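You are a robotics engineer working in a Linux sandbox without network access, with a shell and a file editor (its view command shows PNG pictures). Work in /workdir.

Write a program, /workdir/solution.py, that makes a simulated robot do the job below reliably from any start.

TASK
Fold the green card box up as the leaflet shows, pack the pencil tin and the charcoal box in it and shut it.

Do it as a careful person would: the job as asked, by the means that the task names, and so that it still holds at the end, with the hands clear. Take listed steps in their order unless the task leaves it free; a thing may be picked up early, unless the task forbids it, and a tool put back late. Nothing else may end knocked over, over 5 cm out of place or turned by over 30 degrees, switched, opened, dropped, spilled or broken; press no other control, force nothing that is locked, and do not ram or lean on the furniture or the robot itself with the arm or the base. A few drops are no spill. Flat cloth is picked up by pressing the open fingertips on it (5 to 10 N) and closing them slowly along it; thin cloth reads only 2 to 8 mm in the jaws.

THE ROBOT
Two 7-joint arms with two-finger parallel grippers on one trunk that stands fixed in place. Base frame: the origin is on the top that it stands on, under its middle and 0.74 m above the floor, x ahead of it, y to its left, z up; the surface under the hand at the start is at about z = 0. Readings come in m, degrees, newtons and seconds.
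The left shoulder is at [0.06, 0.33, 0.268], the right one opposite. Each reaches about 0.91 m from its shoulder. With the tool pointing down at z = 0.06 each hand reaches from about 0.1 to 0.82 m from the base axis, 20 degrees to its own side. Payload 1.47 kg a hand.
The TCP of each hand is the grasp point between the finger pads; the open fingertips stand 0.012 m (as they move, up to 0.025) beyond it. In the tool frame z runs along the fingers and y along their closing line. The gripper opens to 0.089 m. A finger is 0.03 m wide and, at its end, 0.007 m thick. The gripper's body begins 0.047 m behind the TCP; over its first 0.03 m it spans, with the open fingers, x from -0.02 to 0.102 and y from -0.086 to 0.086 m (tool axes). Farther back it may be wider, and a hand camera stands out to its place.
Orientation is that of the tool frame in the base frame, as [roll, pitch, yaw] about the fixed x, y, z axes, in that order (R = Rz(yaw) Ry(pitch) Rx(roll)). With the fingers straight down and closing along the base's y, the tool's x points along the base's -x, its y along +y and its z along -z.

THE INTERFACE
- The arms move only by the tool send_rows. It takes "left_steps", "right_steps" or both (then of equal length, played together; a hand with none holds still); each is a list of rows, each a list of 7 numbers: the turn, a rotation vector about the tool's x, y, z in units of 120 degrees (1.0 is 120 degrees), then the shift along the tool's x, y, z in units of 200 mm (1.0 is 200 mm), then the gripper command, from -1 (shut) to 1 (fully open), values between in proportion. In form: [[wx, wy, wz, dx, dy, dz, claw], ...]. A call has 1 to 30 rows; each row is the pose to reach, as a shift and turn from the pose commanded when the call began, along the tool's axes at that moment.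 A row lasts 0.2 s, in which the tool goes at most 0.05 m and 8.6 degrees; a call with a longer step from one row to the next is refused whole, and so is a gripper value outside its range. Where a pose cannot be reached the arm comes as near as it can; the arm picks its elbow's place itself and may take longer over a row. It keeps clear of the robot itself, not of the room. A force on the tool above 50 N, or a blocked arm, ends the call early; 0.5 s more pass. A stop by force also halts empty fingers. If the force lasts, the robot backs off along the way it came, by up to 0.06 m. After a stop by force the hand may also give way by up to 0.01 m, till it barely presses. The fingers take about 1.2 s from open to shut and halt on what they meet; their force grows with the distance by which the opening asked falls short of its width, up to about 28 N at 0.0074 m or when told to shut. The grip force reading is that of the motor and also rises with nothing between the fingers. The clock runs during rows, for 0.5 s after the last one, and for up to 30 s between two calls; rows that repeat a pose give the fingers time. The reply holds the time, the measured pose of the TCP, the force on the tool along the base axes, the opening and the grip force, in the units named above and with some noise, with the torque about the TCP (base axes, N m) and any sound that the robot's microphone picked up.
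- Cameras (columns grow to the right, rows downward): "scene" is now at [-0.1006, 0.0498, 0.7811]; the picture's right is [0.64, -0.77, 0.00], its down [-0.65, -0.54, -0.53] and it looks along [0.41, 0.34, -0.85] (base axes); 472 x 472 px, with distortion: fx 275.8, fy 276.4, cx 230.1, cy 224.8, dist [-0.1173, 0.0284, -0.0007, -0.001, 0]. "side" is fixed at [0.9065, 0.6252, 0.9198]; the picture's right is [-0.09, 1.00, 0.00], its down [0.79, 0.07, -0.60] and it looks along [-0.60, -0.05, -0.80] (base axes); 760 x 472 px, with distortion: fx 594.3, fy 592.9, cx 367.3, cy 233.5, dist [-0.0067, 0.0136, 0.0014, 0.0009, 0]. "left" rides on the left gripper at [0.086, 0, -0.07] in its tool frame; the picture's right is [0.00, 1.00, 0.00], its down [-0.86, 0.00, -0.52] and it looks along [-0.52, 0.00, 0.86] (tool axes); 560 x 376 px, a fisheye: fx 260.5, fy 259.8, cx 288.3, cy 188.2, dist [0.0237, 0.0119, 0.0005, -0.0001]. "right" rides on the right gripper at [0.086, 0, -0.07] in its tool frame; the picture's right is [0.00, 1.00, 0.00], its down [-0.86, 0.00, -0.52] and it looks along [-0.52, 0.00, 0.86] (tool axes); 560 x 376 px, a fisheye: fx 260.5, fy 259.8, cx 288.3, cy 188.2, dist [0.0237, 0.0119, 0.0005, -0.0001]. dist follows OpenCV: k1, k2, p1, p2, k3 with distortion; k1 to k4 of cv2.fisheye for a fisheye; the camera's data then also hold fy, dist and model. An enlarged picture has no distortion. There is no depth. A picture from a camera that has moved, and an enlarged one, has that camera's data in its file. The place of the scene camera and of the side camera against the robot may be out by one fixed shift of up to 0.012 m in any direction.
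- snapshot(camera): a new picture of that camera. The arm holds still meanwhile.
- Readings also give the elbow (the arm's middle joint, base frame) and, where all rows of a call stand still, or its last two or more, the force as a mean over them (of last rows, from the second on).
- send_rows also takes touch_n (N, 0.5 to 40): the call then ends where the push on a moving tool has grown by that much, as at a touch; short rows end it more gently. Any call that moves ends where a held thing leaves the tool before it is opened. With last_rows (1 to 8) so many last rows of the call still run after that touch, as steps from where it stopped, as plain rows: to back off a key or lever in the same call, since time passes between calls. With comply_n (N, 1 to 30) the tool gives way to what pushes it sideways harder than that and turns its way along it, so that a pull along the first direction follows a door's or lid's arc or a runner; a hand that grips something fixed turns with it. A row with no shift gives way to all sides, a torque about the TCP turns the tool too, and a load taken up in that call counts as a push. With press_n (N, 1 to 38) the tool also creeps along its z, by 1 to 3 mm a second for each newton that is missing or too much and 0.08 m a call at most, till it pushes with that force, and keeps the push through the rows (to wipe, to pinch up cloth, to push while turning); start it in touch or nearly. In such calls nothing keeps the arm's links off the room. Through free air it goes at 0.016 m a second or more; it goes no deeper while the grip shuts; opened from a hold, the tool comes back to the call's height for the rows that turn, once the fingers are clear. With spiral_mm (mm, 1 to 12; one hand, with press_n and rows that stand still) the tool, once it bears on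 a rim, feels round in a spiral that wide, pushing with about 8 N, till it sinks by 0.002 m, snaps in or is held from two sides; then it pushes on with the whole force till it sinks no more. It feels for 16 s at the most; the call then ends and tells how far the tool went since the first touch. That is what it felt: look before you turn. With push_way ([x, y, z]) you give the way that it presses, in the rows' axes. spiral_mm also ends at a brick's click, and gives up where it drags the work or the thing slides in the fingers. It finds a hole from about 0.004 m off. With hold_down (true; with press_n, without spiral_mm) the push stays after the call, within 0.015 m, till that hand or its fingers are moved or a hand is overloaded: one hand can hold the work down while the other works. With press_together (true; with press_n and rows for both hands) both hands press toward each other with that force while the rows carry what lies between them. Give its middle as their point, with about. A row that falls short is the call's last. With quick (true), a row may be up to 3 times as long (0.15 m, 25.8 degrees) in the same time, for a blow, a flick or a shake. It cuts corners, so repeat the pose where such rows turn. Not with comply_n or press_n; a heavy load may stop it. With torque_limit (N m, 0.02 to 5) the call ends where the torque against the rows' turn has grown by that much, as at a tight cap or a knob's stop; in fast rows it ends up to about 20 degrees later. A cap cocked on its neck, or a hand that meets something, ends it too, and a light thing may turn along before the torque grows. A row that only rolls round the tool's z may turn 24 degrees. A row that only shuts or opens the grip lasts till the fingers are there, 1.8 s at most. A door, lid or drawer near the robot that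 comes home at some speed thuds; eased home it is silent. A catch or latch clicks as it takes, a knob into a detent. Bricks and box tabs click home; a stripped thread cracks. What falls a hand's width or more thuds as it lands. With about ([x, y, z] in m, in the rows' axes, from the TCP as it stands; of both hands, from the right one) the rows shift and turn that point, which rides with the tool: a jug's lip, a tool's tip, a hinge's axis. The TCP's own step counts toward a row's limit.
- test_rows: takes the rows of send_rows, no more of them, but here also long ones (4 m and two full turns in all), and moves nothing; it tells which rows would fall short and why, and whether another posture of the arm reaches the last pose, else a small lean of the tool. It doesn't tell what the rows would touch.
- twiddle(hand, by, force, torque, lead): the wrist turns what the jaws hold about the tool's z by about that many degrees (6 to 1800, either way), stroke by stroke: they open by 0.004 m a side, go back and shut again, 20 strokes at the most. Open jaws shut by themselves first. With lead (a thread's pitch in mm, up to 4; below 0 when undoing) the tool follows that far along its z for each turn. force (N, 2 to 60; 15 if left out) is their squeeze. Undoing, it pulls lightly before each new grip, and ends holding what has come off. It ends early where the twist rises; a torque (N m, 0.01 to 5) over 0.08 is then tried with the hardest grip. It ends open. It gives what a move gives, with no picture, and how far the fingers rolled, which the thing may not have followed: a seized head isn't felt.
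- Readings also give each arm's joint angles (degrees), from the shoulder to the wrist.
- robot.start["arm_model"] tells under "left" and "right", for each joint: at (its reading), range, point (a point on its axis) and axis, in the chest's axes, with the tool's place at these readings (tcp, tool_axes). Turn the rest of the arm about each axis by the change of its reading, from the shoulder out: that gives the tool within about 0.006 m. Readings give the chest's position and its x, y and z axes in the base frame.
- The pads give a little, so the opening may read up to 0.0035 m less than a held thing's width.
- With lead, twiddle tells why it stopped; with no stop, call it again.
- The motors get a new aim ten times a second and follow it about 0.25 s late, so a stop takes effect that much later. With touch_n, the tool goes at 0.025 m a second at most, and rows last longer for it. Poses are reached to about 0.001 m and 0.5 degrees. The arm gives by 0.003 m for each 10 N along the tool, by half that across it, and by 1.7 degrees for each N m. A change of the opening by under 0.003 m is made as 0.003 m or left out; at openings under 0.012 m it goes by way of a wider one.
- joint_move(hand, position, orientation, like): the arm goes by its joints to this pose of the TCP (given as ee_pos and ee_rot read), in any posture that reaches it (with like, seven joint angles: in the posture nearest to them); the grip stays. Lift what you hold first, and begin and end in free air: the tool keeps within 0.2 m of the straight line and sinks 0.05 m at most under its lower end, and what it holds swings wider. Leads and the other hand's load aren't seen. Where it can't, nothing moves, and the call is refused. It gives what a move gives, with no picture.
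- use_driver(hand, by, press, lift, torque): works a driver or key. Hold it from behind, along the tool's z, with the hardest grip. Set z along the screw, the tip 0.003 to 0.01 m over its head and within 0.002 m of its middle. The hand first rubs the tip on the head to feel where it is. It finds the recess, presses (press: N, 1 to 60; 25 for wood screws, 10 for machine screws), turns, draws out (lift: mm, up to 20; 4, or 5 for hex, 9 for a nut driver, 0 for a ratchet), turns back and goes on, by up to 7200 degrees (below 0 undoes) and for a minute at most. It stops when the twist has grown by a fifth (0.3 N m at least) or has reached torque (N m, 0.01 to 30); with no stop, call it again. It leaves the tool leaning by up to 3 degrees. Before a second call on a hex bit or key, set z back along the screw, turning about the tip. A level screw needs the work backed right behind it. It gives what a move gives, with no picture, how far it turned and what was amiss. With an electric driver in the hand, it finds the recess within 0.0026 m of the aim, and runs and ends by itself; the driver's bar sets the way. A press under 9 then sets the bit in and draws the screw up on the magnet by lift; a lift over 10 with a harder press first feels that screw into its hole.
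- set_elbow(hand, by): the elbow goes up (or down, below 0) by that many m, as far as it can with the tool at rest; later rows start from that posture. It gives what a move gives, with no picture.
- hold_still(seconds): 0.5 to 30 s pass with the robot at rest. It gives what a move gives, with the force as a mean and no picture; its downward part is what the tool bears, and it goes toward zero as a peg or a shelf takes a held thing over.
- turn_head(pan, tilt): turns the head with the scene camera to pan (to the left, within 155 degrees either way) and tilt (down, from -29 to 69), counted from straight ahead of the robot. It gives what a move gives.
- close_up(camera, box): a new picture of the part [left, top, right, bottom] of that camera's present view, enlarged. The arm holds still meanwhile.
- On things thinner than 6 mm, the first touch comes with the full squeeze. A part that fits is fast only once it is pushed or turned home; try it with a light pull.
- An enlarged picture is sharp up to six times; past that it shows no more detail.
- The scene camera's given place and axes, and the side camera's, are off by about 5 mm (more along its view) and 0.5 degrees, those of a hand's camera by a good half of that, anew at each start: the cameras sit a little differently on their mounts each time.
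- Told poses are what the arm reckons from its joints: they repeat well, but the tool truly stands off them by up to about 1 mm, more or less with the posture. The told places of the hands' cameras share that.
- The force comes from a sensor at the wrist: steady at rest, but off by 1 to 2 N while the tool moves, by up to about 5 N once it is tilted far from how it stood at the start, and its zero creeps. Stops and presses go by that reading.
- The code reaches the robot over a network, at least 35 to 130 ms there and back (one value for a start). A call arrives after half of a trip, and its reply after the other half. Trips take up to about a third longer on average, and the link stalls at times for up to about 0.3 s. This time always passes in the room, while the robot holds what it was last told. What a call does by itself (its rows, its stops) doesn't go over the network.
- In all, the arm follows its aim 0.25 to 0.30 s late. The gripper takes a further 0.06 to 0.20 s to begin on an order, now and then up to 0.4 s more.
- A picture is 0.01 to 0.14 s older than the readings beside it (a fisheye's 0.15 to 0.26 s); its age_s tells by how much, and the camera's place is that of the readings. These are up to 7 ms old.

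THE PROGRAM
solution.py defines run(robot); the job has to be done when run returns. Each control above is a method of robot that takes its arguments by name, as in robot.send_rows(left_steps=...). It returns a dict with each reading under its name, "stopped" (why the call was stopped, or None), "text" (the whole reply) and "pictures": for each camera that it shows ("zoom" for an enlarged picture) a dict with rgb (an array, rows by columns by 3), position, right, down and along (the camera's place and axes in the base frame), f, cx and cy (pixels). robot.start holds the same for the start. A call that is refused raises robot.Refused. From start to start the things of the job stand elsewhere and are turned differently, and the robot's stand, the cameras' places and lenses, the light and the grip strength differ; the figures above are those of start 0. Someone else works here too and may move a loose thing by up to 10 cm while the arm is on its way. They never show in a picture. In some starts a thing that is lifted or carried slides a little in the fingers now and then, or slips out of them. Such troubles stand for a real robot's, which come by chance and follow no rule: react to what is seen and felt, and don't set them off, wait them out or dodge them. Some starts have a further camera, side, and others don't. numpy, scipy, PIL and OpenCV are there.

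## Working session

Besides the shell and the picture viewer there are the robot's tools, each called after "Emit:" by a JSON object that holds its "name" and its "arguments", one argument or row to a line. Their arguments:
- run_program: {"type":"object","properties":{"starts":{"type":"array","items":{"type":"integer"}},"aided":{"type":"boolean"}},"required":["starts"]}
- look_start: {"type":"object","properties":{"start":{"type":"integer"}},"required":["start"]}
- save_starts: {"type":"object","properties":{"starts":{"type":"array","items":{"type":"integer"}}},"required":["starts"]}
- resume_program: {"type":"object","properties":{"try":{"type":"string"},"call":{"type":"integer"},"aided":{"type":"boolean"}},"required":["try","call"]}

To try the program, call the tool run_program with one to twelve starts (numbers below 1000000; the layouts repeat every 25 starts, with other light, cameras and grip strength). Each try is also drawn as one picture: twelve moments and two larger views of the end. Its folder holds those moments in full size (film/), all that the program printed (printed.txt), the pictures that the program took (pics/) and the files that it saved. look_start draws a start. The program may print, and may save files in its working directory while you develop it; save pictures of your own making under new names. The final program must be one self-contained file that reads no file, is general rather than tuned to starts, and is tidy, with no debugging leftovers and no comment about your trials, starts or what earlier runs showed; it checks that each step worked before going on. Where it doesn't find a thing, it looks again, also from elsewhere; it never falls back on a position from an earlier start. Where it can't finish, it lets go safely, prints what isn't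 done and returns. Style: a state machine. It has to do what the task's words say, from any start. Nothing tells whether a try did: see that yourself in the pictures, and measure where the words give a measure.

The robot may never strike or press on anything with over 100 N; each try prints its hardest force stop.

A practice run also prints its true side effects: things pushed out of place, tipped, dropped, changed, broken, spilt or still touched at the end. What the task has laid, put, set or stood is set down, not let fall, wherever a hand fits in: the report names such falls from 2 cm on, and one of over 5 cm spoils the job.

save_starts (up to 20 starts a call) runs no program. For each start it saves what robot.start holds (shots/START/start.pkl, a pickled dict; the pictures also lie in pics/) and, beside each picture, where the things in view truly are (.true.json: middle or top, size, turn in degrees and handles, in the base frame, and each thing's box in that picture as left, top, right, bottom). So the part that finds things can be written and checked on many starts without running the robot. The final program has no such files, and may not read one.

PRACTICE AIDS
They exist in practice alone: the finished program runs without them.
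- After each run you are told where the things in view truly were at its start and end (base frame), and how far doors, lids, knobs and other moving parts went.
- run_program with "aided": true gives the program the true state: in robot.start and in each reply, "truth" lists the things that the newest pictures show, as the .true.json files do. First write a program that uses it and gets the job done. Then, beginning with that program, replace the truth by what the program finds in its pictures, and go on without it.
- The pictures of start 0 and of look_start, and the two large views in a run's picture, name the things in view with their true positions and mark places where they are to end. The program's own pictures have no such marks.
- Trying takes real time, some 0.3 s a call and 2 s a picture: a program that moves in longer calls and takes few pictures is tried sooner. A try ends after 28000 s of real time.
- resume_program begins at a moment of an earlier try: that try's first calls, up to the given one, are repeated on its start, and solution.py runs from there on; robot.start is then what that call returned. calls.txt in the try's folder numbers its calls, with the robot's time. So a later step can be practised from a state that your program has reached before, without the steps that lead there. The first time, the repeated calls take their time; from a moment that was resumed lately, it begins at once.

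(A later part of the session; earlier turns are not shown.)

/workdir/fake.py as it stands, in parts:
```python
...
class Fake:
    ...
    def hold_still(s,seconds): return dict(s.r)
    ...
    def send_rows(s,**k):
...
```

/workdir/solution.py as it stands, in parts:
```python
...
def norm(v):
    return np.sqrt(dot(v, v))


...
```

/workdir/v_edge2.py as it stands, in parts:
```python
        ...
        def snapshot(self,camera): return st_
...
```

```bash
cd /workdir; cat runs/092_start3024/printed.txt; sed -n 270,300p runs/092_start3024/calls.txt | cut -c1-330; ls runs/092_start3024; echo; cat runs/092_start3005/printed.txt; grep -n -i "stop" runs/092_start3005/calls.txt | cut -c1-300 | head -40
```

```text
Trouble: the left arm was stopped: stopped in row 1 (left hand): the held thing left the tool; the commanded pose is now the measured one.
Trouble: the right arm was stopped: stopped in row 10 (right hand): the arm was blocked; the commanded pose is now the measured one.
Trouble: the right arm was stopped: stopped in row 10 (right hand): the arm was blocked; the commanded pose is now the measured one.
Trouble: the right arm was stopped: stopped in row 10 (right hand): the arm was blocked; the commanded pose is now the measured one.
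Trouble: the right arm was stopped: stopped in row 10 (right hand): the arm was blocked; the commanded pose is now the measured one.
Trouble: the right arm was stopped: stopped in row 10 (right hand): the arm was blocked; the commanded pose is now the measured one.
Not done: front wall, right wing, left wing, flap, back wall, pencil tin, charcoal box, lid.
270 463.1 s send_rows
271 463.3 s snapshot
272 466.2 s send_rows
273 467.2 s send_rows
274 468.7 s send_rows
275 472.1 s send_rows
276 473.3 s hold_still
277 473.4 s snapshot
278 473.6 s snapshot
279 474.9 s send_rows
280 478.8 s send_rows
281 480.1 s send_rows
282 483.2 s send_rows
283 484.1 s send_rows
284 485.9 s send_rows
285 486.1 s snapshot
286 486.3 s snapshot
287 487.4 s snapshot
288 488.5 s send_rows
289 488.6 s snapshot
290 488.8 s snapshot
291 490.1 s send_rows
292 494.0 s send_rows
293 495.3 s send_rows
294 498.4 s send_rows
295 499.3 s send_rows
296 501.1 s send_rows
297 501.3 s snapshot
298 501.4 s snapshot
299 502.4 s snapshot
300 503.5 s send_rows
calls.txt
film
film.png
pics
printed.txt
solution.py

Trouble: the left arm was stopped: stopped in row 4 (left hand): the force on the tool passed its limit at 50 N (the readings are from after the stop); the commanded pose is now the measured one.
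Trouble: the charcoal box has been moved.
Trouble: the left arm finds no clear way.
Trouble: the left arm finds no clear way.
The box is folded, packed and shut.
```

```bash
cd /workdir; cat > t_press.py <<'EOF'
import numpy as np
from scipy.spatial.transform import Rotation
def unit(v): return v/np.linalg.norm(v)
def show(tag, r):
    print(tag, r.get("stopped"), np.round(r["right_ee_pos"],4), r["right_ee_rot"], "F", r["right_ft_force"], "J", r["right_joint angles"], flush=True)
def run(robot):
    r = robot.start
    show("start", r)
    R0 = Rotation.from_euler("xyz", r["right_ee_rot"], degrees=True).as_matrix(); p0 = np.array(r["right_ee_pos"])
    print("reach", np.linalg.norm((p0 - [0.06,-0.33,0.268])[:2]), "fingers", R0[:,2])
    way = unit(np.array([0,0,-1.]) - 0.35*unit(R0[:,2]*[1,1,0]))
    full = 26*min(1,(0.8/np.linalg.norm((p0 - [0.06,-0.33,0.268])[:2]))**2.5)
    print("full", full)
    def back(r):
        for dz in (0.02, 0.0):
            R = Rotation.from_euler("xyz", r["right_ee_rot"], degrees=True).as_matrix(); p = np.array(r["right_ee_pos"])
            w = np.degrees(Rotation.from_matrix(R.T@R0).as_rotvec())/120
            d = R.T@(p0+[0,0,dz]-p)/0.2
            r = robot.send_rows(right_steps=[[*(w*s),*(d*s),-1] for s in (0.2,0.4,0.6,0.8,1,1,1)])
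        return r
    for f in (full, full*0.85, full*0.7):
        r = robot.send_rows(right_steps=[[0,0,0,0,0,0,-1]]*10, press_n=float(f), hold_down=True, push_way=(R0.T@way).tolist())
        show(f"press {f:.1f}", r); print(r["text"][:900])
        r = robot.hold_still(seconds=1.0); show("  after", r)
        r = back(r); show("  back", r)
EOF
cp t_press.py solution.py
```

```text
(no output)
```

Emit:
{"name": "resume_program", "arguments": {
  "try": "092_start3024",
  "call": 281
}}

```text
start 3024: the program ran to its end; ended at 506 s after 12 calls; force stops 0; side effects: kit box is still touched; picture: runs/093_start3024/film.png
truly, at the start (base frame, m): green card box middle [0.373, 0.474, 0.002], turned 111.0 degrees; pencil tin middle [0.598, 0.605, 0.009], turned 126.0 degrees; green card box inside top [0.372, 0.473, 0.003], turned 111.0 degrees; charcoal box middle [0.089, 0.09, 0.009], turned 162.0 degrees; green card box leaflet middle [0.433, 0.169, 0.133], turned -142.0 degrees; green card box front wall middle [0.472, 0.512, 0.002], turned to -0.0 degrees (shut 90.0, open 0.0); green card box right side middle [0.333, 0.577, 0.002], turned to 0.0 degrees (shut 90.0, open 0.0); green card box wall top middle [0.498, 0.522, 0.002], turned to -0.0 degrees (shut 90.0, open 0.0); green card box right front ear middle [0.433, 0.616, 0.002], turned to -0.0 degrees (shut 90.0, open 0.0); green card box inner wall middle [0.524, 0.532, 0.002], turned to 0.0 degrees (shut 90.0, open 0.0); green card box left side middle [0.413, 0.37, 0.002], turned to 0.0 degrees (shut 90.0, open 0.0); green card box back wall middle [0.274, 0.435, 0.002], turned to -0.0 degrees (shut 90.0, open 0.0); green card box left front ear middle [0.514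, 0.409, 0.002], turned to -0.0 degrees (shut 90.0, open 0.0); green card box right back ear middle [0.234, 0.539, 0.002], turned to 0.0 degrees (shut 90.0, open 0.0); green card box left back ear middle [0.315, 0.332, 0.002], turned to 0.0 degrees (shut 90.0, open 0.0); green card box lid middle [0.18, 0.398, 0.002], turned to 0.0 degrees (shut 90.0, open 0.0)
truly, at the end (base frame, m): green card box middle [0.382, 0.495, 0.002], turned 137.0 degrees; pencil tin middle [0.731, 0.418, 0.009], turned 124.0 degrees; green card box inside top [0.381, 0.493, 0.003], turned 137.0 degrees; charcoal box middle [0.089, 0.09, 0.009], turned 162.0 degrees; green card box back wall middle [0.309, 0.417, 0.002], turned to 0.0 degrees (shut 90.0, open 0.0); green card box right back ear middle [0.286, 0.478, 0.025], turned to 91.6 degrees (shut 90.0, open 0.0); green card box left back ear middle [0.373, 0.397, 0.027], turned to 92.7 degrees (shut 90.0, open 0.0); green card box right side middle [0.32, 0.553, 0.026], turned to 91.9 degrees (shut 90.0, open 0.0); green card box left side middle [0.445, 0.435, 0.026], turned to 87.8 degrees (shut 90.0, open 0.0); green card box lid middle [0.24, 0.344, 0.002], turned to -0.0 degrees (shut 90.0, open 0.0); green card box right front ear middle [0.394, 0.59, 0.025], turned to 90.6 degrees (shut 90.0, open 0.0); green card box left front ear middle [0.477, 0.511, 0.027], turned to 92.0 degrees (shut 90.0, open 0.0); green card box right lid wing middle [0.164, 0.411, 0.002], turned to 0.2 degrees (shut 90.0, open 0.0); green card box left lid wing middle [0.311, 0.272, 0.002], turned to 0.2 degrees (shut 90.0, open 0.0); green card box front wall middle [0.455, 0.572, 0.002], turned to 0.1 degrees (shut 90.0, open 0.0); green card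 box wall top middle [0.474, 0.592, 0.002], turned to -0.0 degrees (shut 90.0, open 0.0)
truly, parts that move: green card box front wall turns from 90 (shut) to 0 (open) degrees: -0 at the start, -0 to 0.7 on the way, 0.1 at the end; green card box right side turns from 90 (shut) to 0 (open) degrees: 0 at the start, 0 to 156.1 on the way, 91.9 at the end; green card box wall top turns from 90 (shut) to 0 (open) degrees: -0 at the start, -0 to -0 on the way, -0 at the end; green card box right front ear turns from 90 (shut) to 0 (open) degrees: -0 at the start, -63.1 to 155.8 on the way, 90.6 at the end; green card box inner wall turns from 90 (shut) to 0 (open) degrees: 0 at the start, 0 to 0 on the way, -0 at the end; green card box left side turns from 90 (shut) to 0 (open) degrees: 0 at the start, 0 to 147.1 on the way, 87.8 at the end; green card box back wall turns from 90 (shut) to 0 (open) degrees: -0 at the start, -0.4 to 0.4 on the way, 0 at the end; green card box left front ear turns from 90 (shut) to 0 (open) degrees: -0 at the start, -29.2 to 157.7 on the way, 92 at the end
.2, 62.2] F [2.3, -1.4, 20.8] J [79.1, 69.4, -14.8, 67.6, -9.2, -5.4, 27.2]
time: 491.8
left_ee_pos: [0.5587, 0.2868, 0.3309]
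left_ee_rot: [179.9, 0.4, 52.2]
left_ft_force: [0.1, -0.5, 0.3]
left_mean force: [0.1, -0.42, 0.3]
left_torque: [0.07, -0.01, -0.02]
left_gripper_width: 0.08
left_grip_force: 0.0
left_joint angles: [-2.7, 4.5, 7.8, 94.8, -0.2, 80.9, 57.3]
left_elbow: [0.1348, 0.326, 0.5561]
right_ee_pos: [0.3294, 0.4453, 0.029]
right_ee_rot: [-179.3, -50.2, 62.2]
right_ft_force: [2.3, -1.4, 20.8]
right_mean force: [0.73, -1.84, 13.69]
right_still pressing with: 20.6
right_torque: [0.52, -0.4, -0.06]
right_gripper_width: 0.0
right_grip_force: 22.3
right_joint angles: [79.1, 69.4, -14.8, 67.6, -9.2, -5.4, 27.2]
right_elbow: [0.1279, -0.046, 0.3238]
right joints allow a turn about the tool's z of: [210.0, -240.0]
chest position: [0.0, -0.0, 0.268]
chest axes: [[1.0, 0.0, 0.0003], [0.0, 1.0, 0.0003], [-0.0003, -0.0003, 1.0]]
head pan, tilt: [43.2, 58.8]
stops
  after None [0.3293 0.4453 0.029 ] [-179.3, -50.2, 62.2] F [2.5, -1.3, 20.8] J [79.1, 69.4, -14.8, 67.6, -9.2, -5.4, 27.2]
  back None [0.3293 0.4453 0.0298] [179.9, -46.9, 63.1] F [-2.0, -3.2, 3.3] J [77.3, 68.4, -11.5, 66.2, -10.5, -0.1, 25.0]
press 17.0 None [0.3292 0.4447 0.0293] [-179.9, -48.8, 62.9] F [0.5, -2.2, 18.8] J [78.4, 68.8, -13.5, 67.4, -9.9, -3.4, 26.2]
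time: 500.3
left_ee_pos: [0.5587, 0.2868, 0.3308]
left_ee_rot: [179.9, 0.4, 52.2]
left_ft_force: [0.0, -0.4, 0.4]
left_mean force: [0.08, -0.43, 0.33]
left_torque: [0.06, -0.02, -0.02]
left_gripper_width: 0.08
left_grip_force: 0.1
left_joint angles: [-2.7, 4.5, 7.8, 94.8, -0.2, 80.9, 57.3]
left_elbow: [0.1348, 0.326, 0.5561]
right_ee_pos: [0.3292, 0.4447, 0.0293]
right_ee_rot: [-179.9, -48.8, 62.9]
right_ft_force: [0.5, -2.2, 18.8]
right_mean force: [-0.29, -2.48, 14.29]
right_still pressing with: 17
right_torque: [0.39, -0.28, -0.02]
right_gripper_width: 0.0
right_grip_force: 21.9
right_joint angles: [78.4, 68.8, -13.5, 67.4, -9.9, -3.4, 26.2]
right_elbow: [0.1301, -0.0471, 0.3267]
right joints allow a turn about the tool's z of: [200.0, -240.0]
chest position: [0.0, -0.0, 0.268]
chest axes: [[1.0, 0.0, 0.0002], [0.0, 1.0, 0.0003], [-0.0002, -0.0003, 1.0]]
head pan, tilt: [43.2, 58.8]
s
  after None [0.3291 0.4447 0.0293] [-179.9, -48.8, 62.9] F [0.4, -2.2, 18.7] J [78.4, 68.8, -13.5, 67.4, -9.9, -3.4, 26.2]
  back None [0.3301 0.4452 0.0301] [-179.9, -46.6, 62.8] F [-1.5, -1.5, -0.8] J [76.9, 68.3, -11.0, 66.0, -10.4, 0.4, 24.7]
```

```bash
cd /workdir; cp cand_092.py solution.py; grep -E "^(start|reach|full|press|  after|  back)" runs/093_start3024/printed.txt
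```

```text
start None [0.3304 0.4472 0.0322] [-179.8, -47.2, 62.7] F [-0.6, -1.2, -2.1] J [77.0, 68.5, -11.3, 65.6, -10.6, 0.0, 25.2]
reach 0.8228948900072232 fingers [ 0.33342097  0.65360202 -0.67943716]
full 24.229106661820573
press 24.2 stopped in row 10 (right hand): the arm was blocked; the commanded pose is now the measured one [0.3288 0.445  0.0293] [-179.3, -50.2, 62.3] F [-1.1, -1.7, -0.8] J [79.2, 69.2, -14.8, 68.0, -9.4, -5.7, 27.2]
  after None [0.3288 0.4453 0.0294] [-179.2, -50.3, 62.3] F [-1.5, -0.9, -0.4] J [79.1, 69.3, -14.7, 67.8, -9.4, -5.7, 27.2]
  back None [0.3305 0.4469 0.0319] [-179.6, -47.5, 62.4] F [-0.7, -0.9, -1.9] J [77.3, 68.6, -11.8, 65.9, -10.2, -0.6, 25.4]
press 20.6 None [0.3294 0.4453 0.029 ] [-179.3, -50.2, 62.2] F [2.3, -1.4, 20.8] J [79.1, 69.4, -14.8, 67.6, -9.2, -5.4, 27.2]
  after None [0.3293 0.4453 0.029 ] [-179.3, -50.2, 62.2] F [2.5, -1.3, 20.8] J [79.1, 69.4, -14.8, 67.6, -9.2, -5.4, 27.2]
  back None [0.3293 0.4453 0.0298] [179.9, -46.9, 63.1] F [-2.0, -3.2, 3.3] J [77.3, 68.4, -11.5, 66.2, -10.5, -0.1, 25.0]
press 17.0 None [0.3292 0.4447 0.0293] [-179.9, -48.8, 62.9] F [0.5, -2.2, 18.8] J [78.4, 68.8, -13.5, 67.4, -9.9, -3.4, 26.2]
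  after None [0.3291 0.4447 0.0293] [-179.9, -48.8, 62.9] F [0.4, -2.2, 18.7] J [78.4, 68.8, -13.5, 67.4, -9.9, -3.4, 26.2]
  back None [0.3301 0.4452 0.0301] [-179.9, -46.6, 62.8] F [-1.5, -1.5, -0.8] J [76.9, 68.3, -11.0, 66.0, -10.4, 0.4, 24.7]
```

View /workdir/runs/092_start3005/film.png

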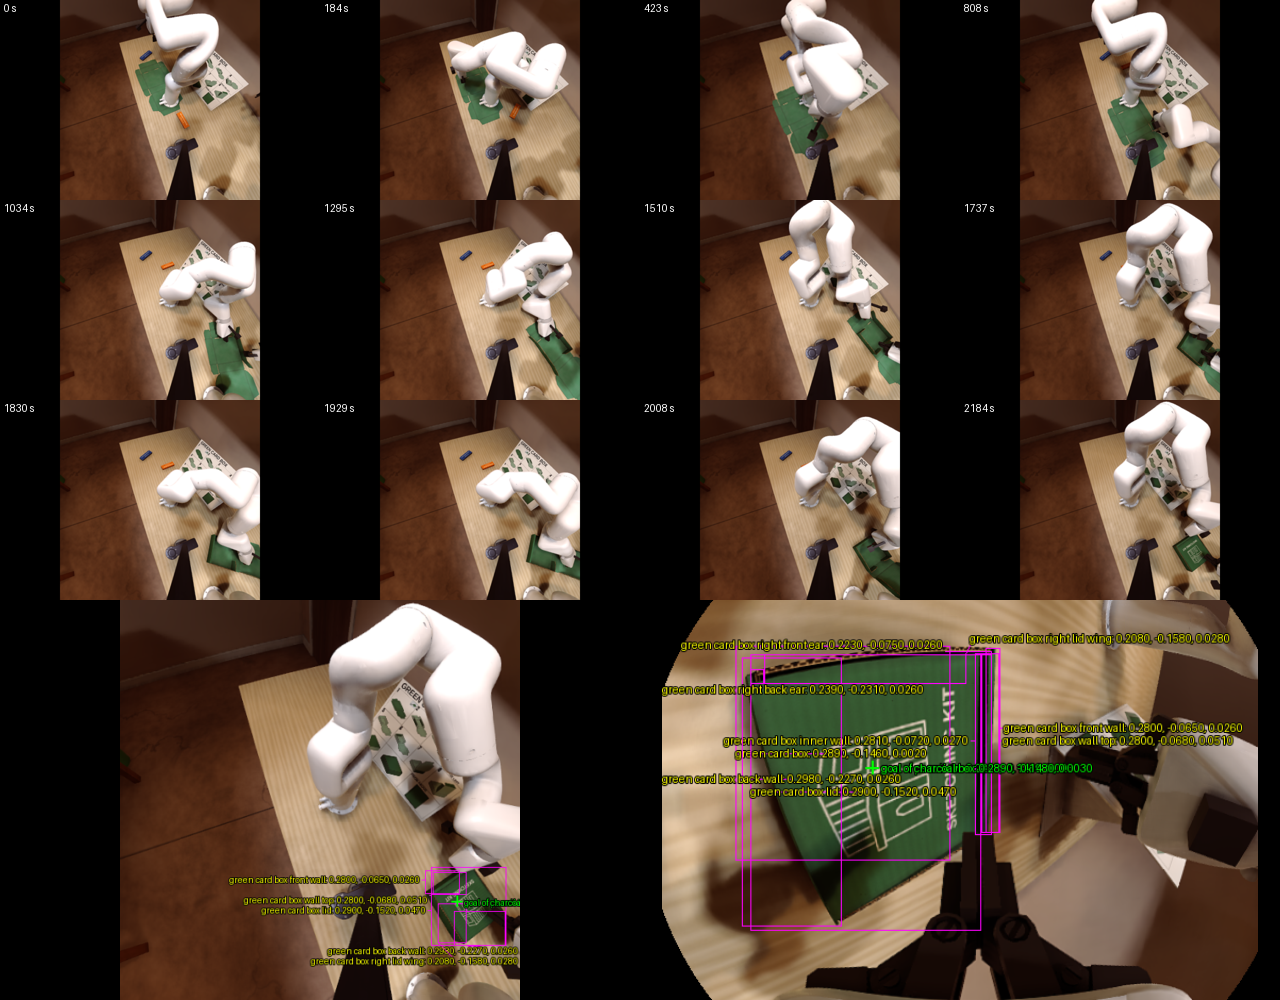

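```bash
cd /workdir; head -150 runs/092_start3005/calls.txt | awk '{printf "%s:%s:%s  ", $1,$2,substr($4,1,6)} END {print ""}'; ls runs/092_start3005/pics | head -80 | tr '\n' ' '; cat dev.py | head -120; cat stub_dev.py; cat res.sh lg.sh
```

```text
1:1.4:send_r  2:2.8:send_r  3:2.9:snapsh  4:3.0:snapsh  5:3.0:snapsh  6:11.0:send_r  7:12.6:send_r  8:13.9:set_el  9:14.8:set_el  10:14.8:snapsh  11:19.2:snapsh  12:52.8:send_r  13:53.9:hold_s  14:55.9:send_r  15:56.0:snapsh  16:56.9:send_r  17:60.7:send_r  18:61.8:hold_s  19:63.0:send_r  20:64.5:send_r  21:68.5:send_r  22:70.1:send_r  23:70.2:snapsh  24:70.4:snapsh  25:100.5:snapsh  26:102.8:send_r  27:104.4:send_r  28:105.3:set_el  29:106.7:send_r  30:107.6:set_el  31:107.7:snapsh  32:109.0:send_r  33:112.0:send_r  34:115.0:send_r  35:116.2:send_r  36:118.4:send_r  37:119.3:set_el  38:122.2:send_r  39:124.2:send_r  40:125.4:send_r  41:127.4:send_r  42:127.5:snapsh  43:159.2:send_r  44:161.2:send_r  45:163.0:send_r  46:163.9:set_el  47:164.9:hold_s  48:166.1:send_r  49:168.8:send_r  50:170.0:set_el  51:170.1:snapsh  52:171.1:send_r  53:172.3:send_r  54:174.8:send_r  55:177.0:send_r  56:181.8:send_r  57:183.4:send_r  58:183.5:snapsh  59:183.7:snapsh  60:216.1:send_r  61:217.2:hold_s  62:219.2:send_r  63:219.3:snapsh  64:220.2:send_r  65:221.4:send_r  66:224.0:send_r  67:226.2:send_r  68:232.8:send_r  69:234.4:send_r  70:234.4:snapsh  71:234.7:snapsh  72:266.3:send_r  73:266.4:snapsh  74:267.3:send_r  75:268.5:send_r  76:271.1:send_r  77:273.3:send_r  78:278.1:send_r  79:279.0:send_r  80:280.2:send_r  81:280.3:snapsh  82:280.5:snapsh  83:312.9:send_r  84:315.6:send_r  85:317.6:send_r  86:318.9:set_el  87:321.6:send_r  88:322.7:set_el  89:323.6:set_el  90:324.8:send_r  91:325.7:set_el  92:326.9:send_r  93:328.0:set_el  94:328.9:set_el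  95:330.5:send_r  96:331.6:set_el  97:331.7:snapsh  98:332.7:send_r  99:333.9:send_r  100:336.5:send_r  101:338.7:send_r  102:341.9:send_r  103:343.5:send_r  104:343.6:snapsh  105:343.6:snapsh  106:344.0:snapsh  107:375.6:send_r  108:376.5:set_el  109:376.6:snapsh  110:376.7:snapsh  111:377.8:send_r  112:379.0:send_r  113:381.5:send_r  114:383.7:send_r  115:385.5:send_r  116:387.1:send_r  117:388.7:send_r  118:388.8:snapsh  119:388.9:snapsh  120:389.3:snapsh  121:423.3:send_r  122:424.4:set_el  123:425.3:set_el  124:426.3:send_r  125:428.8:send_r  126:429.9:set_el  127:432.9:send_r  128:433.9:set_el  129:434.0:snapsh  130:434.1:snapsh  131:435.2:send_r  132:439.0:send_r  133:440.5:send_r  134:442.1:send_r  135:442.9:send_r  136:442.9:snapsh  137:443.0:snapsh  138:443.4:snapsh  139:473.4:snapsh  140:476.8:send_r  141:478.0:send_r  142:478.9:set_el  143:480.0:hold_s  144:481.2:send_r  145:484.4:send_r  146:486.0:send_r  147:486.8:send_r  148:488.2:send_r  149:488.3:snapsh  150:489.1:send_r  
000_left.json 000_left.png 000_right.json 000_right.png 000_scene.json 000_scene.png 000_side.json 000_side.png 003_left.json 003_left.png 004_right.json 004_right.png 005_scene.json 005_scene.png 011_left.json 011_left.png 012_scene.json 012_scene.png 017_left.json 017_left.png 027_left.json 027_left.png 028_scene.json 028_scene.png 029_scene.json 029_scene.png 036_right.json 036_right.png 049_scene.json 049_scene.png 060_left.json 060_left.png 068_left.json 068_left.png 069_scene.json 069_scene.png 074_left.json 074_left.png 082_left.json 082_left.png 083_scene.json 083_scene.png 086_left.json 086_left.png 094_left.json 094_left.png 096_scene.json 096_scene.png 1000_left.json 1000_left.png 1001_right.json 1001_right.png 1014_left.json 1014_left.png 1015_right.json 1015_right.png 1016_scene.json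 1016_scene.png 113_left.json 113_left.png 120_left.json 120_left.png 121_right.json 121_right.png 122_scene.json 122_scene.png 126_left.json 126_left.png 127_right.json 127_right.png 135_left.json 135_left.png 136_right.json 136_right.png 137_scene.json 137_scene.png 147_left.json 147_left.png 148_right.json 148_right.png """development wrapper: logging, aided eyes, pickles for resuming"""
import sys,os,pickle,time,inspect,traceback
sys.path.insert(0,'/workdir')
import numpy as np, sol
from sol import *
from geo import boxpose
np.set_printoptions(precision=3,suppress=True,linewidth=250)
TH={}; N=[0]; JOB=[None]; T0=time.time()
NAME={'lid flap':'flap','right lid wing':'right wing','left lid wing':'left wing'}
def note(r):
    for t in r.get('truth') or []: TH[t['name'].replace('green card box ','')]=t
def true_angles(): return {NAME.get(n,n):t['now'] for n,t in TH.items() if 'now' in t}
def true_place():
    c,a=boxpose(TH); y=TH['green card box']['yaw']; a=np.degrees(a)
    return np.array([*c,y+np.clip(wrap(a-y),-.5,.5)])
def pl(t): return np.array([*t['centre'][:2],t['yaw']])
ab=lambda n:''.join(w[0] for w in n.split()).upper()
last={}
def changed():
    out=[]
    for n,v in sorted(true_angles().items()):
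        if abs(v-last.get(n,0))>0.9: out.append(f'{ab(n)}={v:.0f}'); last[n]=v
    return ' '.join(out)
def st(p): return f"({p[0]*1000:.0f},{p[1]*1000:.0f},{p[2]:.1f})"
_call=Arms.call
def call(self,control,**k):
    r=_call(self,control,**k); N[0]+=1; note(r)
    fr=[f for f in inspect.stack(0) if f.filename.endswith('sol.py')]
    who=[f for f in fr if f.function not in('call','move','wait','grip','lift','follow','arrive','shot','straighten','glance','<listcomp>')]
    tag='<'.join(f.function for f in who[:2])+f':{who[0].lineno}' if who else ''
    h=[x for x in HANDS if x+'_steps' in k]; s=f"  {N[0]} t={self.reading['time']:.0f} {control[:4]} {tag}"
    if h: LAST[0]=h[0]
    h=LAST[0]; j=JOB[0]
    if j and j.eyes.place is not None and control in('send_rows','hold_still'):
        Bi=np.linalg.inv(j.eyes.box()); M=self.pose(h); w=self.width(h); t=apply(Bi@M,[tip_offset(w)])[0]*1000
        el=norm(posture(h,M,w)[0]-self.balls(h)[0]).max()*1000
        s+=f" {h[0]} tip={np.round(t,1)} F={np.round(Bi[:3,:3]@self.force(h),1)} w={w*1000:.1f}"+(f" el={el:.0f}" if el>40 else '')
        if self.busy and self.busy!=h: s+=f" O={np.round(Bi[:3,:3]@self.force(self.busy)).astype(int)}"
    if TH: s+=' '+changed()
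    for kk in r:
        if 'out of reach' in kk or kk=='heard': s+=f' !!{kk[:12]} {str(r[kk])[:70]}'
    if r.get('stopped') and 'as much as' not in r['stopped']: s+=' STOP '+r['stopped'][11:90]
    print(s); return r
LAST=['left']
Arms.call=call
_shot=Eyes.shot
def shot(self,camera):
    s=_shot(self,camera); s.n=N[0]; return s
Eyes.shot=shot
_track=Eyes.track
def track(self,shots,worked,slack):
    t=time.process_time(); before=(self.state(),self.covariance.copy()); fit=_track(self,shots,worked,slack)
    pickle.dump(dict(shots=[(s.n,s.picture,s.balls,s.hand) for s in shots],prior=before,worked=worked,slack=slack,truth=dict(TH),fit=fit.state),open(f'trk_{N[0]:03d}_{len(shots)}.pkl','wb'))
    print(f"  {N[0]} trk {''.join((s.hand or 's')[0] for s in shots)} {st(fit.state)} n={fit.found.sum()} f={fit.found.mean():.2f} sd={fit.spreads[:2].max()*1000:.1f},{fit.spreads[2]:.2f}",*[f"{ab(w)}={fit.state[CREASE[w]]:.0f}~{fit.spreads[CREASE[w]]:.1f}{tuple(map(int,fit.count(w)))}" for w in (sol.sets_of(worked)[0][:2] if worked else [])],f"{time.process_time()-t:.0f}s")
    return fit
Eyes.track=track
_look=Eyes.look_at_box
def look(self,*a,**k):
    r=_look(self,*a,**k)
    if TH:
        d=place_of(np.linalg.inv(flat(true_place()))@self.box()); ta=true_angles()
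        print(f"  {N[0]} ERR {st(d)}",*[f"{ab(n)}{self.angles[n]-v:+.0f}" for n,v in ta.items() if abs(self.angles[n]-v)>3.5],*[n[0]+st(ierr(self,n)) for n in self.loose() if n in TH and norm(ierr(self,n)[:2])>.005])
    return r
Eyes.look_at_box=look
def ierr(e,n):
    d=place_of(np.linalg.inv(flat(pl(TH[n])))@flat(e.items[n])); d[2]=(d[2]+90)%180-90; return d
_spot=Eyes.spot_item
def spot(self,name,shots,near=None,*a):
    r=_spot(self,name,shots,near,*a)
    if inspect.stack(0)[1].function!='spot_items':
        pickle.dump(dict(shots=[(s.n,s.picture,s.balls,s.hand,s.camera) for s in shots],name=name,near=near,truth=dict(TH)),open(f'itm_{N[0]:03d}.pkl','wb'))
        print(f"  {N[0]} item {name[0]} {st(self.items[name]) if r else 'none'}",*(['ERR',st(ierr(self,name)),f"z={TH[name]['centre'][2]*1000:.0f} tilt={TH[name].get('tilt')}"] if r and name in TH else []))
    return r
Eyes.spot_item=spot
LF=[]
_watch=Eyes.watch_leaflet
def watch(self):
    before=self.page; _watch(self)
    if 'leaflet' in TH:
        t=pl(TH['leaflet']); moved=not LF or (t!=LF[-1]).any(); LF.append(t); L=lambda a,b:st(place_of(np.linalg.inv(flat(a))@flat(b)))
        if moved or before is not self.page: print(f"# LEAFLET {N[0]} moved {L(LF[0],t)} err {L(t,place_of(self.arms.room.leaflet))}",'updated'*(before is not self.page))
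    elif before is not self.page: print('# LEAFLET updated',N[0],st(self.page-before))
Eyes.watch_leaflet=watch
def dump(job,state):
    a=job.arms; keepers=(a.robot,a.reading); a.robot=None; a.reading={k:v for k,v in a.reading.items() if k!='pictures'}
    pickle.dump((job,state.__name__,N[0],dict(TH)),open(f'job_{N[0]:03d}.pkl','wb')); a.robot,a.reading=keepers
def main(robot,eyes=None,resume=None,until=None,tries=None,hook=None):
    note(robot.start)
    if eyes: sol.Eyes=eyes
    if tries: sol.TRIES=tries
    if resume:
        job,name,N[0],th=pickle.load(open(resume,'rb')); TH.update({**th,**TH}); job.arms.robot=robot; state=getattr(job,name)
    else: job=Job(robot); state=job.survey
    JOB[0]=job
    if hook: state=hook(job) or state
    while state:
        name=state.__name__; S=job.hands.station
        if name=='choose': dump(job,state)
        elif S and name in('crease','pack','shift_box','clear'):
            print(f"# {N[0]} t={job.arms.reading['time']:.0f} {name} {job.hands.obstacle() or ''} [{S.name}] v{[x.needs[0].points[0].tolist() for x in STAGES[S.name]].index(S.stage.needs[0].points[0].tolist())} by {S.hands[1]} room={S.room*1000:.0f} at {st(place_of(job.eyes.box()))}"+(f" -> {st(S.place)}" if len(S.route)>1 else ''))
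        elif name=='shift_leaflet': print(f"# {N[0]} shift_leaflet {st(place_of(job.arms.room.leaflet))} -> {st(place_of(job.leaflet_goal))}",*(['true',st(pl(TH['leaflet']))] if 'leaflet' in TH else []))
        if until and (until in job.done or until==name): break
        try:
            state=state()
            if name=='check': print('# OK',S.name,round(job.eyes.angles[S.name]),*(['true',round(true_angles().get(S.name,-1))] if TH else []))
        except Failed as f:
            print(f'# TROUBLE at {N[0]} in {name}:',f); state=job.after(f)
        except Exception:
            print('# CRASH',traceback.format_exc()[-900:]); break
    print('# END missing',sum(job.remaining(),[]),f"t={job.arms.reading['time']:.0f} calls={N[0]} wall={time.time()-T0:.0f} cpu={time.process_time():.0f}",*(['leaflet',st(LF[-1]-LF[0])] if LF else []))
def quiet(robot,**k):
    """full log to a file, only the headlines to the report"""
    import io,contextlib
    with open('log.txt','w',buffering=1) as f, contextlib.redirect_stdout(f): main(robot,**k)
    L=[l.strip() for l in open('log.txt') if l.startswith(('# TROUBLE','# END','# CRASH'))]
    print('\n'.join(x[:120] for x in L[-4:]))
import sys; sys.path.insert(0,'/workdir'); import dev
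def run(robot): dev.quiet(robot)
#!/bin/bash
# res.sh run call until : solution.py that resumes that pickle
sed "s#PKL#$1/job_$(printf %03d $2).pkl#; s#UNTIL#${3:+\"}${3:-None}${3:+\"}#" stub_res.py > solution.py; cat solution.py
#!/bin/bash
# lg.sh run from to : calls of a log; lg.sh run : headlines
if [ -z "$2" ]; then grep '^#' /workdir/runs/$1/log.txt | sed 's/ room=/ r/; s/^# //' | cut -c1-130; else awk -v a=$2 -v b=$3 '{n=($1=="#")?last:$1; last=n; if(n>=a&&n<=b) print}' /workdir/runs/$1/log.txt | sed 's/  */ /g; s/ send / /; s/<crease//; s/\[ /[/g; s/ \]/]/g' | cut -c1-${4:-150}; fi
```

```bash
cd /workdir; cat > t_show.py <<'EOF'
def run(robot):
    print(robot.start["text"][:1500])
    robot.snapshot(camera="left"); robot.snapshot(camera="scene"); robot.snapshot(camera="side")
EOF
cp t_show.py solution.py
```

```text
(no output)
```

Emit:
{"name": "resume_program", "arguments": {
  "try": "092_start3005",
  "call": 115
}}

```text
start 3005: the program ran to its end; ended at 386 s after 3 calls; force stops 0; side effects: kit box lid is still touched; picture: runs/094_start3005/film.png
truly, at the start (base frame, m): green card box middle [0.016, 0.558, 0.002], turned -177.0 degrees; pencil tin middle [0.021, 0.814, 0.009], turned 29.0 degrees; green card box inside top [0.016, 0.556, 0.003], turned -177.0 degrees; charcoal box middle [0.08, 0.156, 0.009], turned -84.0 degrees; green card box inner wall middle [0.007, 0.719, 0.002], turned to 0.0 degrees (shut 90.0, open 0.0); green card box wall top middle [0.008, 0.691, 0.002], turned to -0.0 degrees (shut 90.0, open 0.0); green card box left front ear middle [0.121, 0.671, 0.002], turned to -0.0 degrees (shut 90.0, open 0.0); green card box front wall middle [0.01, 0.664, 0.002], turned to -0.0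 degrees (shut 90.0, open 0.0); green card box left side middle [0.127, 0.564, 0.002], turned to 0.0 degrees (shut 90.0, open 0.0); green card box right front ear middle [-0.101, 0.659, 0.002], turned to -0.0 degrees (shut 90.0, open 0.0); green card box right side middle [-0.095, 0.551, 0.002], turned to 0.0 degrees (shut 90.0, open 0.0); green card box left back ear middle [0.133, 0.458, 0.002], turned to 0.0 degrees (shut 90.0, open 0.0); green card box back wall middle [0.022, 0.451, 0.002], turned to -0.0 degrees (shut 90.0, open 0.0); green card box leaflet middle [0.363, 0.364, 0.133], turned -80.0 degrees; green card box right back ear middle [-0.089, 0.446, 0.002], turned to 0.0 degrees (shut 90.0, open 0.0)
truly, at the end (base frame, m): green card box middle [-0.07, 0.308, 0.002], turned -174.0 degrees; pencil tin middle [0.021, 0.814, 0.009], turned 29.0 degrees; green card box inside top [-0.07, 0.307, 0.003], turned -174.0 degrees; charcoal box middle [0.192, 0.182, 0.009], turned -144.0 degrees; green card box back wall middle [-0.06, 0.203, 0.002], turned to -0.0 degrees (shut 90.0, open 0.0); green card box lid middle [-0.05, 0.102, 0.002], turned to 0.0 degrees (shut 90.0, open 0.0); green card box right lid wing middle [-0.15, 0.089, 0.002], turned to 0.2 degrees (shut 90.0, open 0.0); green card box right back ear middle [-0.17, 0.192, 0.002], turned to 0.1 degrees (shut 90.0, open 0.0); green card box left lid wing middle [0.051, 0.109, 0.002], turned to 0.3 degrees (shut 90.0, open 0.0); green card box lid flap middle [-0.04, 0.006, 0.002], turned to 0.1 degrees (shut 90.0, open 0.0); green card box left back ear middle [0.051, 0.214, 0.002], turned to 0.0 degrees (shut 90.0, open 0.0); green card box right side middle [-0.181, 0.298, 0.002], turned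 to 0.2 degrees (shut 90.0, open 0.0); green card box left side middle [0.041, 0.319, 0.002], turned to 0.2 degrees (shut 90.0, open 0.0); green card box front wall middle [-0.08, 0.414, 0.002], turned to -0.0 degrees (shut 90.0, open 0.0); green card box right front ear middle [-0.191, 0.405, 0.002], turned to 0.1 degrees (shut 90.0, open 0.0); green card box wall top middle [-0.083, 0.442, 0.002], turned to -0.1 degrees (shut 90.0, open 0.0)
truly, parts that move: green card box inner wall turns from 90 (shut) to 0 (open) degrees: 0 at the start, 0 to 0.3 on the way, 0.1 at the end; green card box wall top turns from 90 (shut) to 0 (open) degrees: -0 at the start, -0.1 to 0.1 on the way, -0.1 at the end; green card box left front ear turns from 90 (shut) to 0 (open) degrees: -0 at the start, -0 to 0.1 on the way, 0.1 at the end; green card box front wall turns from 90 (shut) to 0 (open) degrees: -0 at the start, -0 to -0 on the way, -0 at the end; green card box left side turns from 90 (shut) to 0 (open) degrees: 0 at the start, 0 to 0.2 on the way, 0.2 at the end; green card box right front ear turns from 90 (shut) to 0 (open) degrees: -0 at the start, -0 to 0.1 on the way, 0.1 at the end; green card box right side turns from 90 (shut) to 0 (open) degrees: 0 at the start, 0 to 0.2 on the way, 0.2 at the end; green card box left back ear turns from 90 (shut) to 0 (open) degrees: 0 at the start, 0 to 0 on the way, 0 at the end
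time: 385.5
left_ee_pos: [-0.0953, 0.1517, 0.0244]
left_ee_rot: [179.7, 0.1, 120.1]
left_ft_force: [0.8, -0.7, 1.2]
left_torque: [-0.03, 0.09, 0.03]
left_gripper_width: 0.06
left_grip_force: 0.3
left_joint angles: [122.1, -16.8, 12.4, 175.5, 9.3, 21.5, -114.7]
left_elbow: [0.0689, 0.3661, 0.563]
right_ee_pos: [0.3088, -0.3082, 0.2]
right_ee_rot: [-179.8, 0.1, -15.1]
right_ft_force: [0.0, -0.5, -0.2]
right_torque: [0.07, 0.01, 0.0]
right_gripper_width: 0.0804
right_grip_force: 0.0
right_joint angles: [18.8, -46.3, -12.4, 158.5, -9.5, 67.5, 28.9]
right_elbow: [-0.103, -0.3981, 0.507]
left joints allow a turn about the tool's z of: [90.0, -140.0]
chest position: [0.0001, 0.0001, 0.268]
chest axes: [[1.0, 0.0, 0.0], [0.0, 1.0, 0.0], [0.0, 0.0, 1.0]]
head pan, tilt: [69.8, 65.1]
stopped in row 7 (left hand): the held thing left the tool; the commanded pose is now the measured one
```

Emit:
{"name": "resume_program", "arguments": {
  "try": "092_start3005",
  "call": 133
}}

```text
start 3005: the program ran to its end; ended at 441 s after 3 calls; force stops 1, the hardest at 50 N; side effects: none; picture: runs/095_start3005/film.png
truly, at the start (base frame, m): green card box middle [0.016, 0.558, 0.002], turned -177.0 degrees; pencil tin middle [0.021, 0.814, 0.009], turned 29.0 degrees; green card box inside top [0.016, 0.556, 0.003], turned -177.0 degrees; charcoal box middle [0.08, 0.156, 0.009], turned -84.0 degrees; green card box inner wall middle [0.007, 0.719, 0.002], turned to 0.0 degrees (shut 90.0, open 0.0); green card box wall top middle [0.008, 0.691, 0.002], turned to -0.0 degrees (shut 90.0, open 0.0); green card box left front ear middle [0.121, 0.671, 0.002], turned to -0.0 degrees (shut 90.0, open 0.0); green card box front wall middle [0.01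, 0.664, 0.002], turned to -0.0 degrees (shut 90.0, open 0.0); green card box left side middle [0.127, 0.564, 0.002], turned to 0.0 degrees (shut 90.0, open 0.0); green card box right front ear middle [-0.101, 0.659, 0.002], turned to -0.0 degrees (shut 90.0, open 0.0); green card box right side middle [-0.095, 0.551, 0.002], turned to 0.0 degrees (shut 90.0, open 0.0); green card box left back ear middle [0.133, 0.458, 0.002], turned to 0.0 degrees (shut 90.0, open 0.0); green card box back wall middle [0.022, 0.451, 0.002], turned to -0.0 degrees (shut 90.0, open 0.0); green card box leaflet middle [0.363, 0.364, 0.133], turned -80.0 degrees; green card box right back ear middle [-0.089, 0.446, 0.002], turned to 0.0 degrees (shut 90.0, open 0.0)
truly, at the end (base frame, m): green card box middle [-0.073, 0.293, 0.002], turned -174.0 degrees; pencil tin middle [0.021, 0.814, 0.009], turned 29.0 degrees; green card box inside top [-0.073, 0.291, 0.003], turned -174.0 degrees; charcoal box middle [0.192, 0.182, 0.009], turned -144.0 degrees; green card box left lid wing middle [0.048, 0.093, 0.002], turned to 0.4 degrees (shut 90.0, open 0.0); green card box left back ear middle [0.048, 0.198, 0.002], turned to 0.0 degrees (shut 90.0, open 0.0); green card box lid middle [-0.053, 0.086, 0.002], turned to 0.0 degrees (shut 90.0, open 0.0); green card box back wall middle [-0.062, 0.187, 0.002], turned to -0.0 degrees (shut 90.0, open 0.0); green card box lid flap middle [-0.043, -0.01, 0.002], turned to 0.1 degrees (shut 90.0, open 0.0); green card box left side middle [0.038, 0.303, 0.002], turned to 0.2 degrees (shut 90.0, open 0.0); green card box right lid wing middle [-0.153, 0.073, 0.002], turned to 0.3 degrees (shut 90.0, open 0.0); green card box right back ear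 middle [-0.173, 0.177, 0.002], turned to 0.1 degrees (shut 90.0, open 0.0); green card box left front ear middle [0.027, 0.41, 0.002], turned to 0.1 degrees (shut 90.0, open 0.0); green card box right side middle [-0.183, 0.282, 0.002], turned to 0.2 degrees (shut 90.0, open 0.0); green card box front wall middle [-0.083, 0.398, 0.002], turned to -0.0 degrees (shut 90.0, open 0.0); green card box wall top middle [-0.086, 0.426, 0.002], turned to -0.1 degrees (shut 90.0, open 0.0)
truly, parts that move: green card box inner wall turns from 90 (shut) to 0 (open) degrees: 0 at the start, 0 to 0 on the way, 0 at the end; green card box wall top turns from 90 (shut) to 0 (open) degrees: -0 at the start, -0.1 to -0 on the way, -0.1 at the end; green card box left front ear turns from 90 (shut) to 0 (open) degrees: -0 at the start, -0 to 0.1 on the way, 0.1 at the end; green card box front wall turns from 90 (shut) to 0 (open) degrees: -0 at the start, -0 to -0 on the way, -0 at the end; green card box left side turns from 90 (shut) to 0 (open) degrees: 0 at the start, 0 to 0.2 on the way, 0.2 at the end; green card box right front ear turns from 90 (shut) to 0 (open) degrees: -0 at the start, -0 to 0.1 on the way, 0.1 at the end; green card box right side turns from 90 (shut) to 0 (open) degrees: 0 at the start, 0 to 0.2 on the way, 0.2 at the end; green card box left back ear turns from 90 (shut) to 0 (open) degrees: 0 at the start, 0 to 0 on the way, 0 at the end
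time: 440.5
left_ee_pos: [0.0935, 0.1133, 0.0245]
left_ee_rot: [180.0, -0.1, 5.0]
left_ft_force: [0.6, -0.1, 0.9]
left_torque: [0.0, 0.04, 0.0]
left_gripper_width: 0.0
left_grip_force: 22.8
left_joint angles: [76.9, -21.1, 6.9, 179.1, 6.4, 22.0, 82.3]
left_elbow: [0.0409, 0.3841, 0.56]
right_ee_pos: [0.3088, -0.3081, 0.2]
right_ee_rot: [-179.8, 0.1, -15.1]
right_ft_force: [-0.2, -0.3, -0.2]
right_torque: [0.02, -0.02, 0.0]
right_gripper_width: 0.0804
right_grip_force: 0.0
right_joint angles: [18.8, -46.3, -12.4, 158.5, -9.4, 67.5, 28.9]
right_elbow: [-0.103, -0.3981, 0.507]
left joints allow a turn about the tool's z of: [300.0, -100.0]
chest position: [0.0001, 0.0001, 0.268]
chest axes: [[1.0, 0.0, 0.0], [0.0, 1.0, 0.0], [0.0, 0.0, 1.0]]
head pan, tilt: [69.8, 65.1]
stops so far: 1, the hardest at 50 N
stopped in row 4 (left hand): the force on the tool passed its limit at 50 N (the readings are from after the stop); the commanded pose is now the measured one
```

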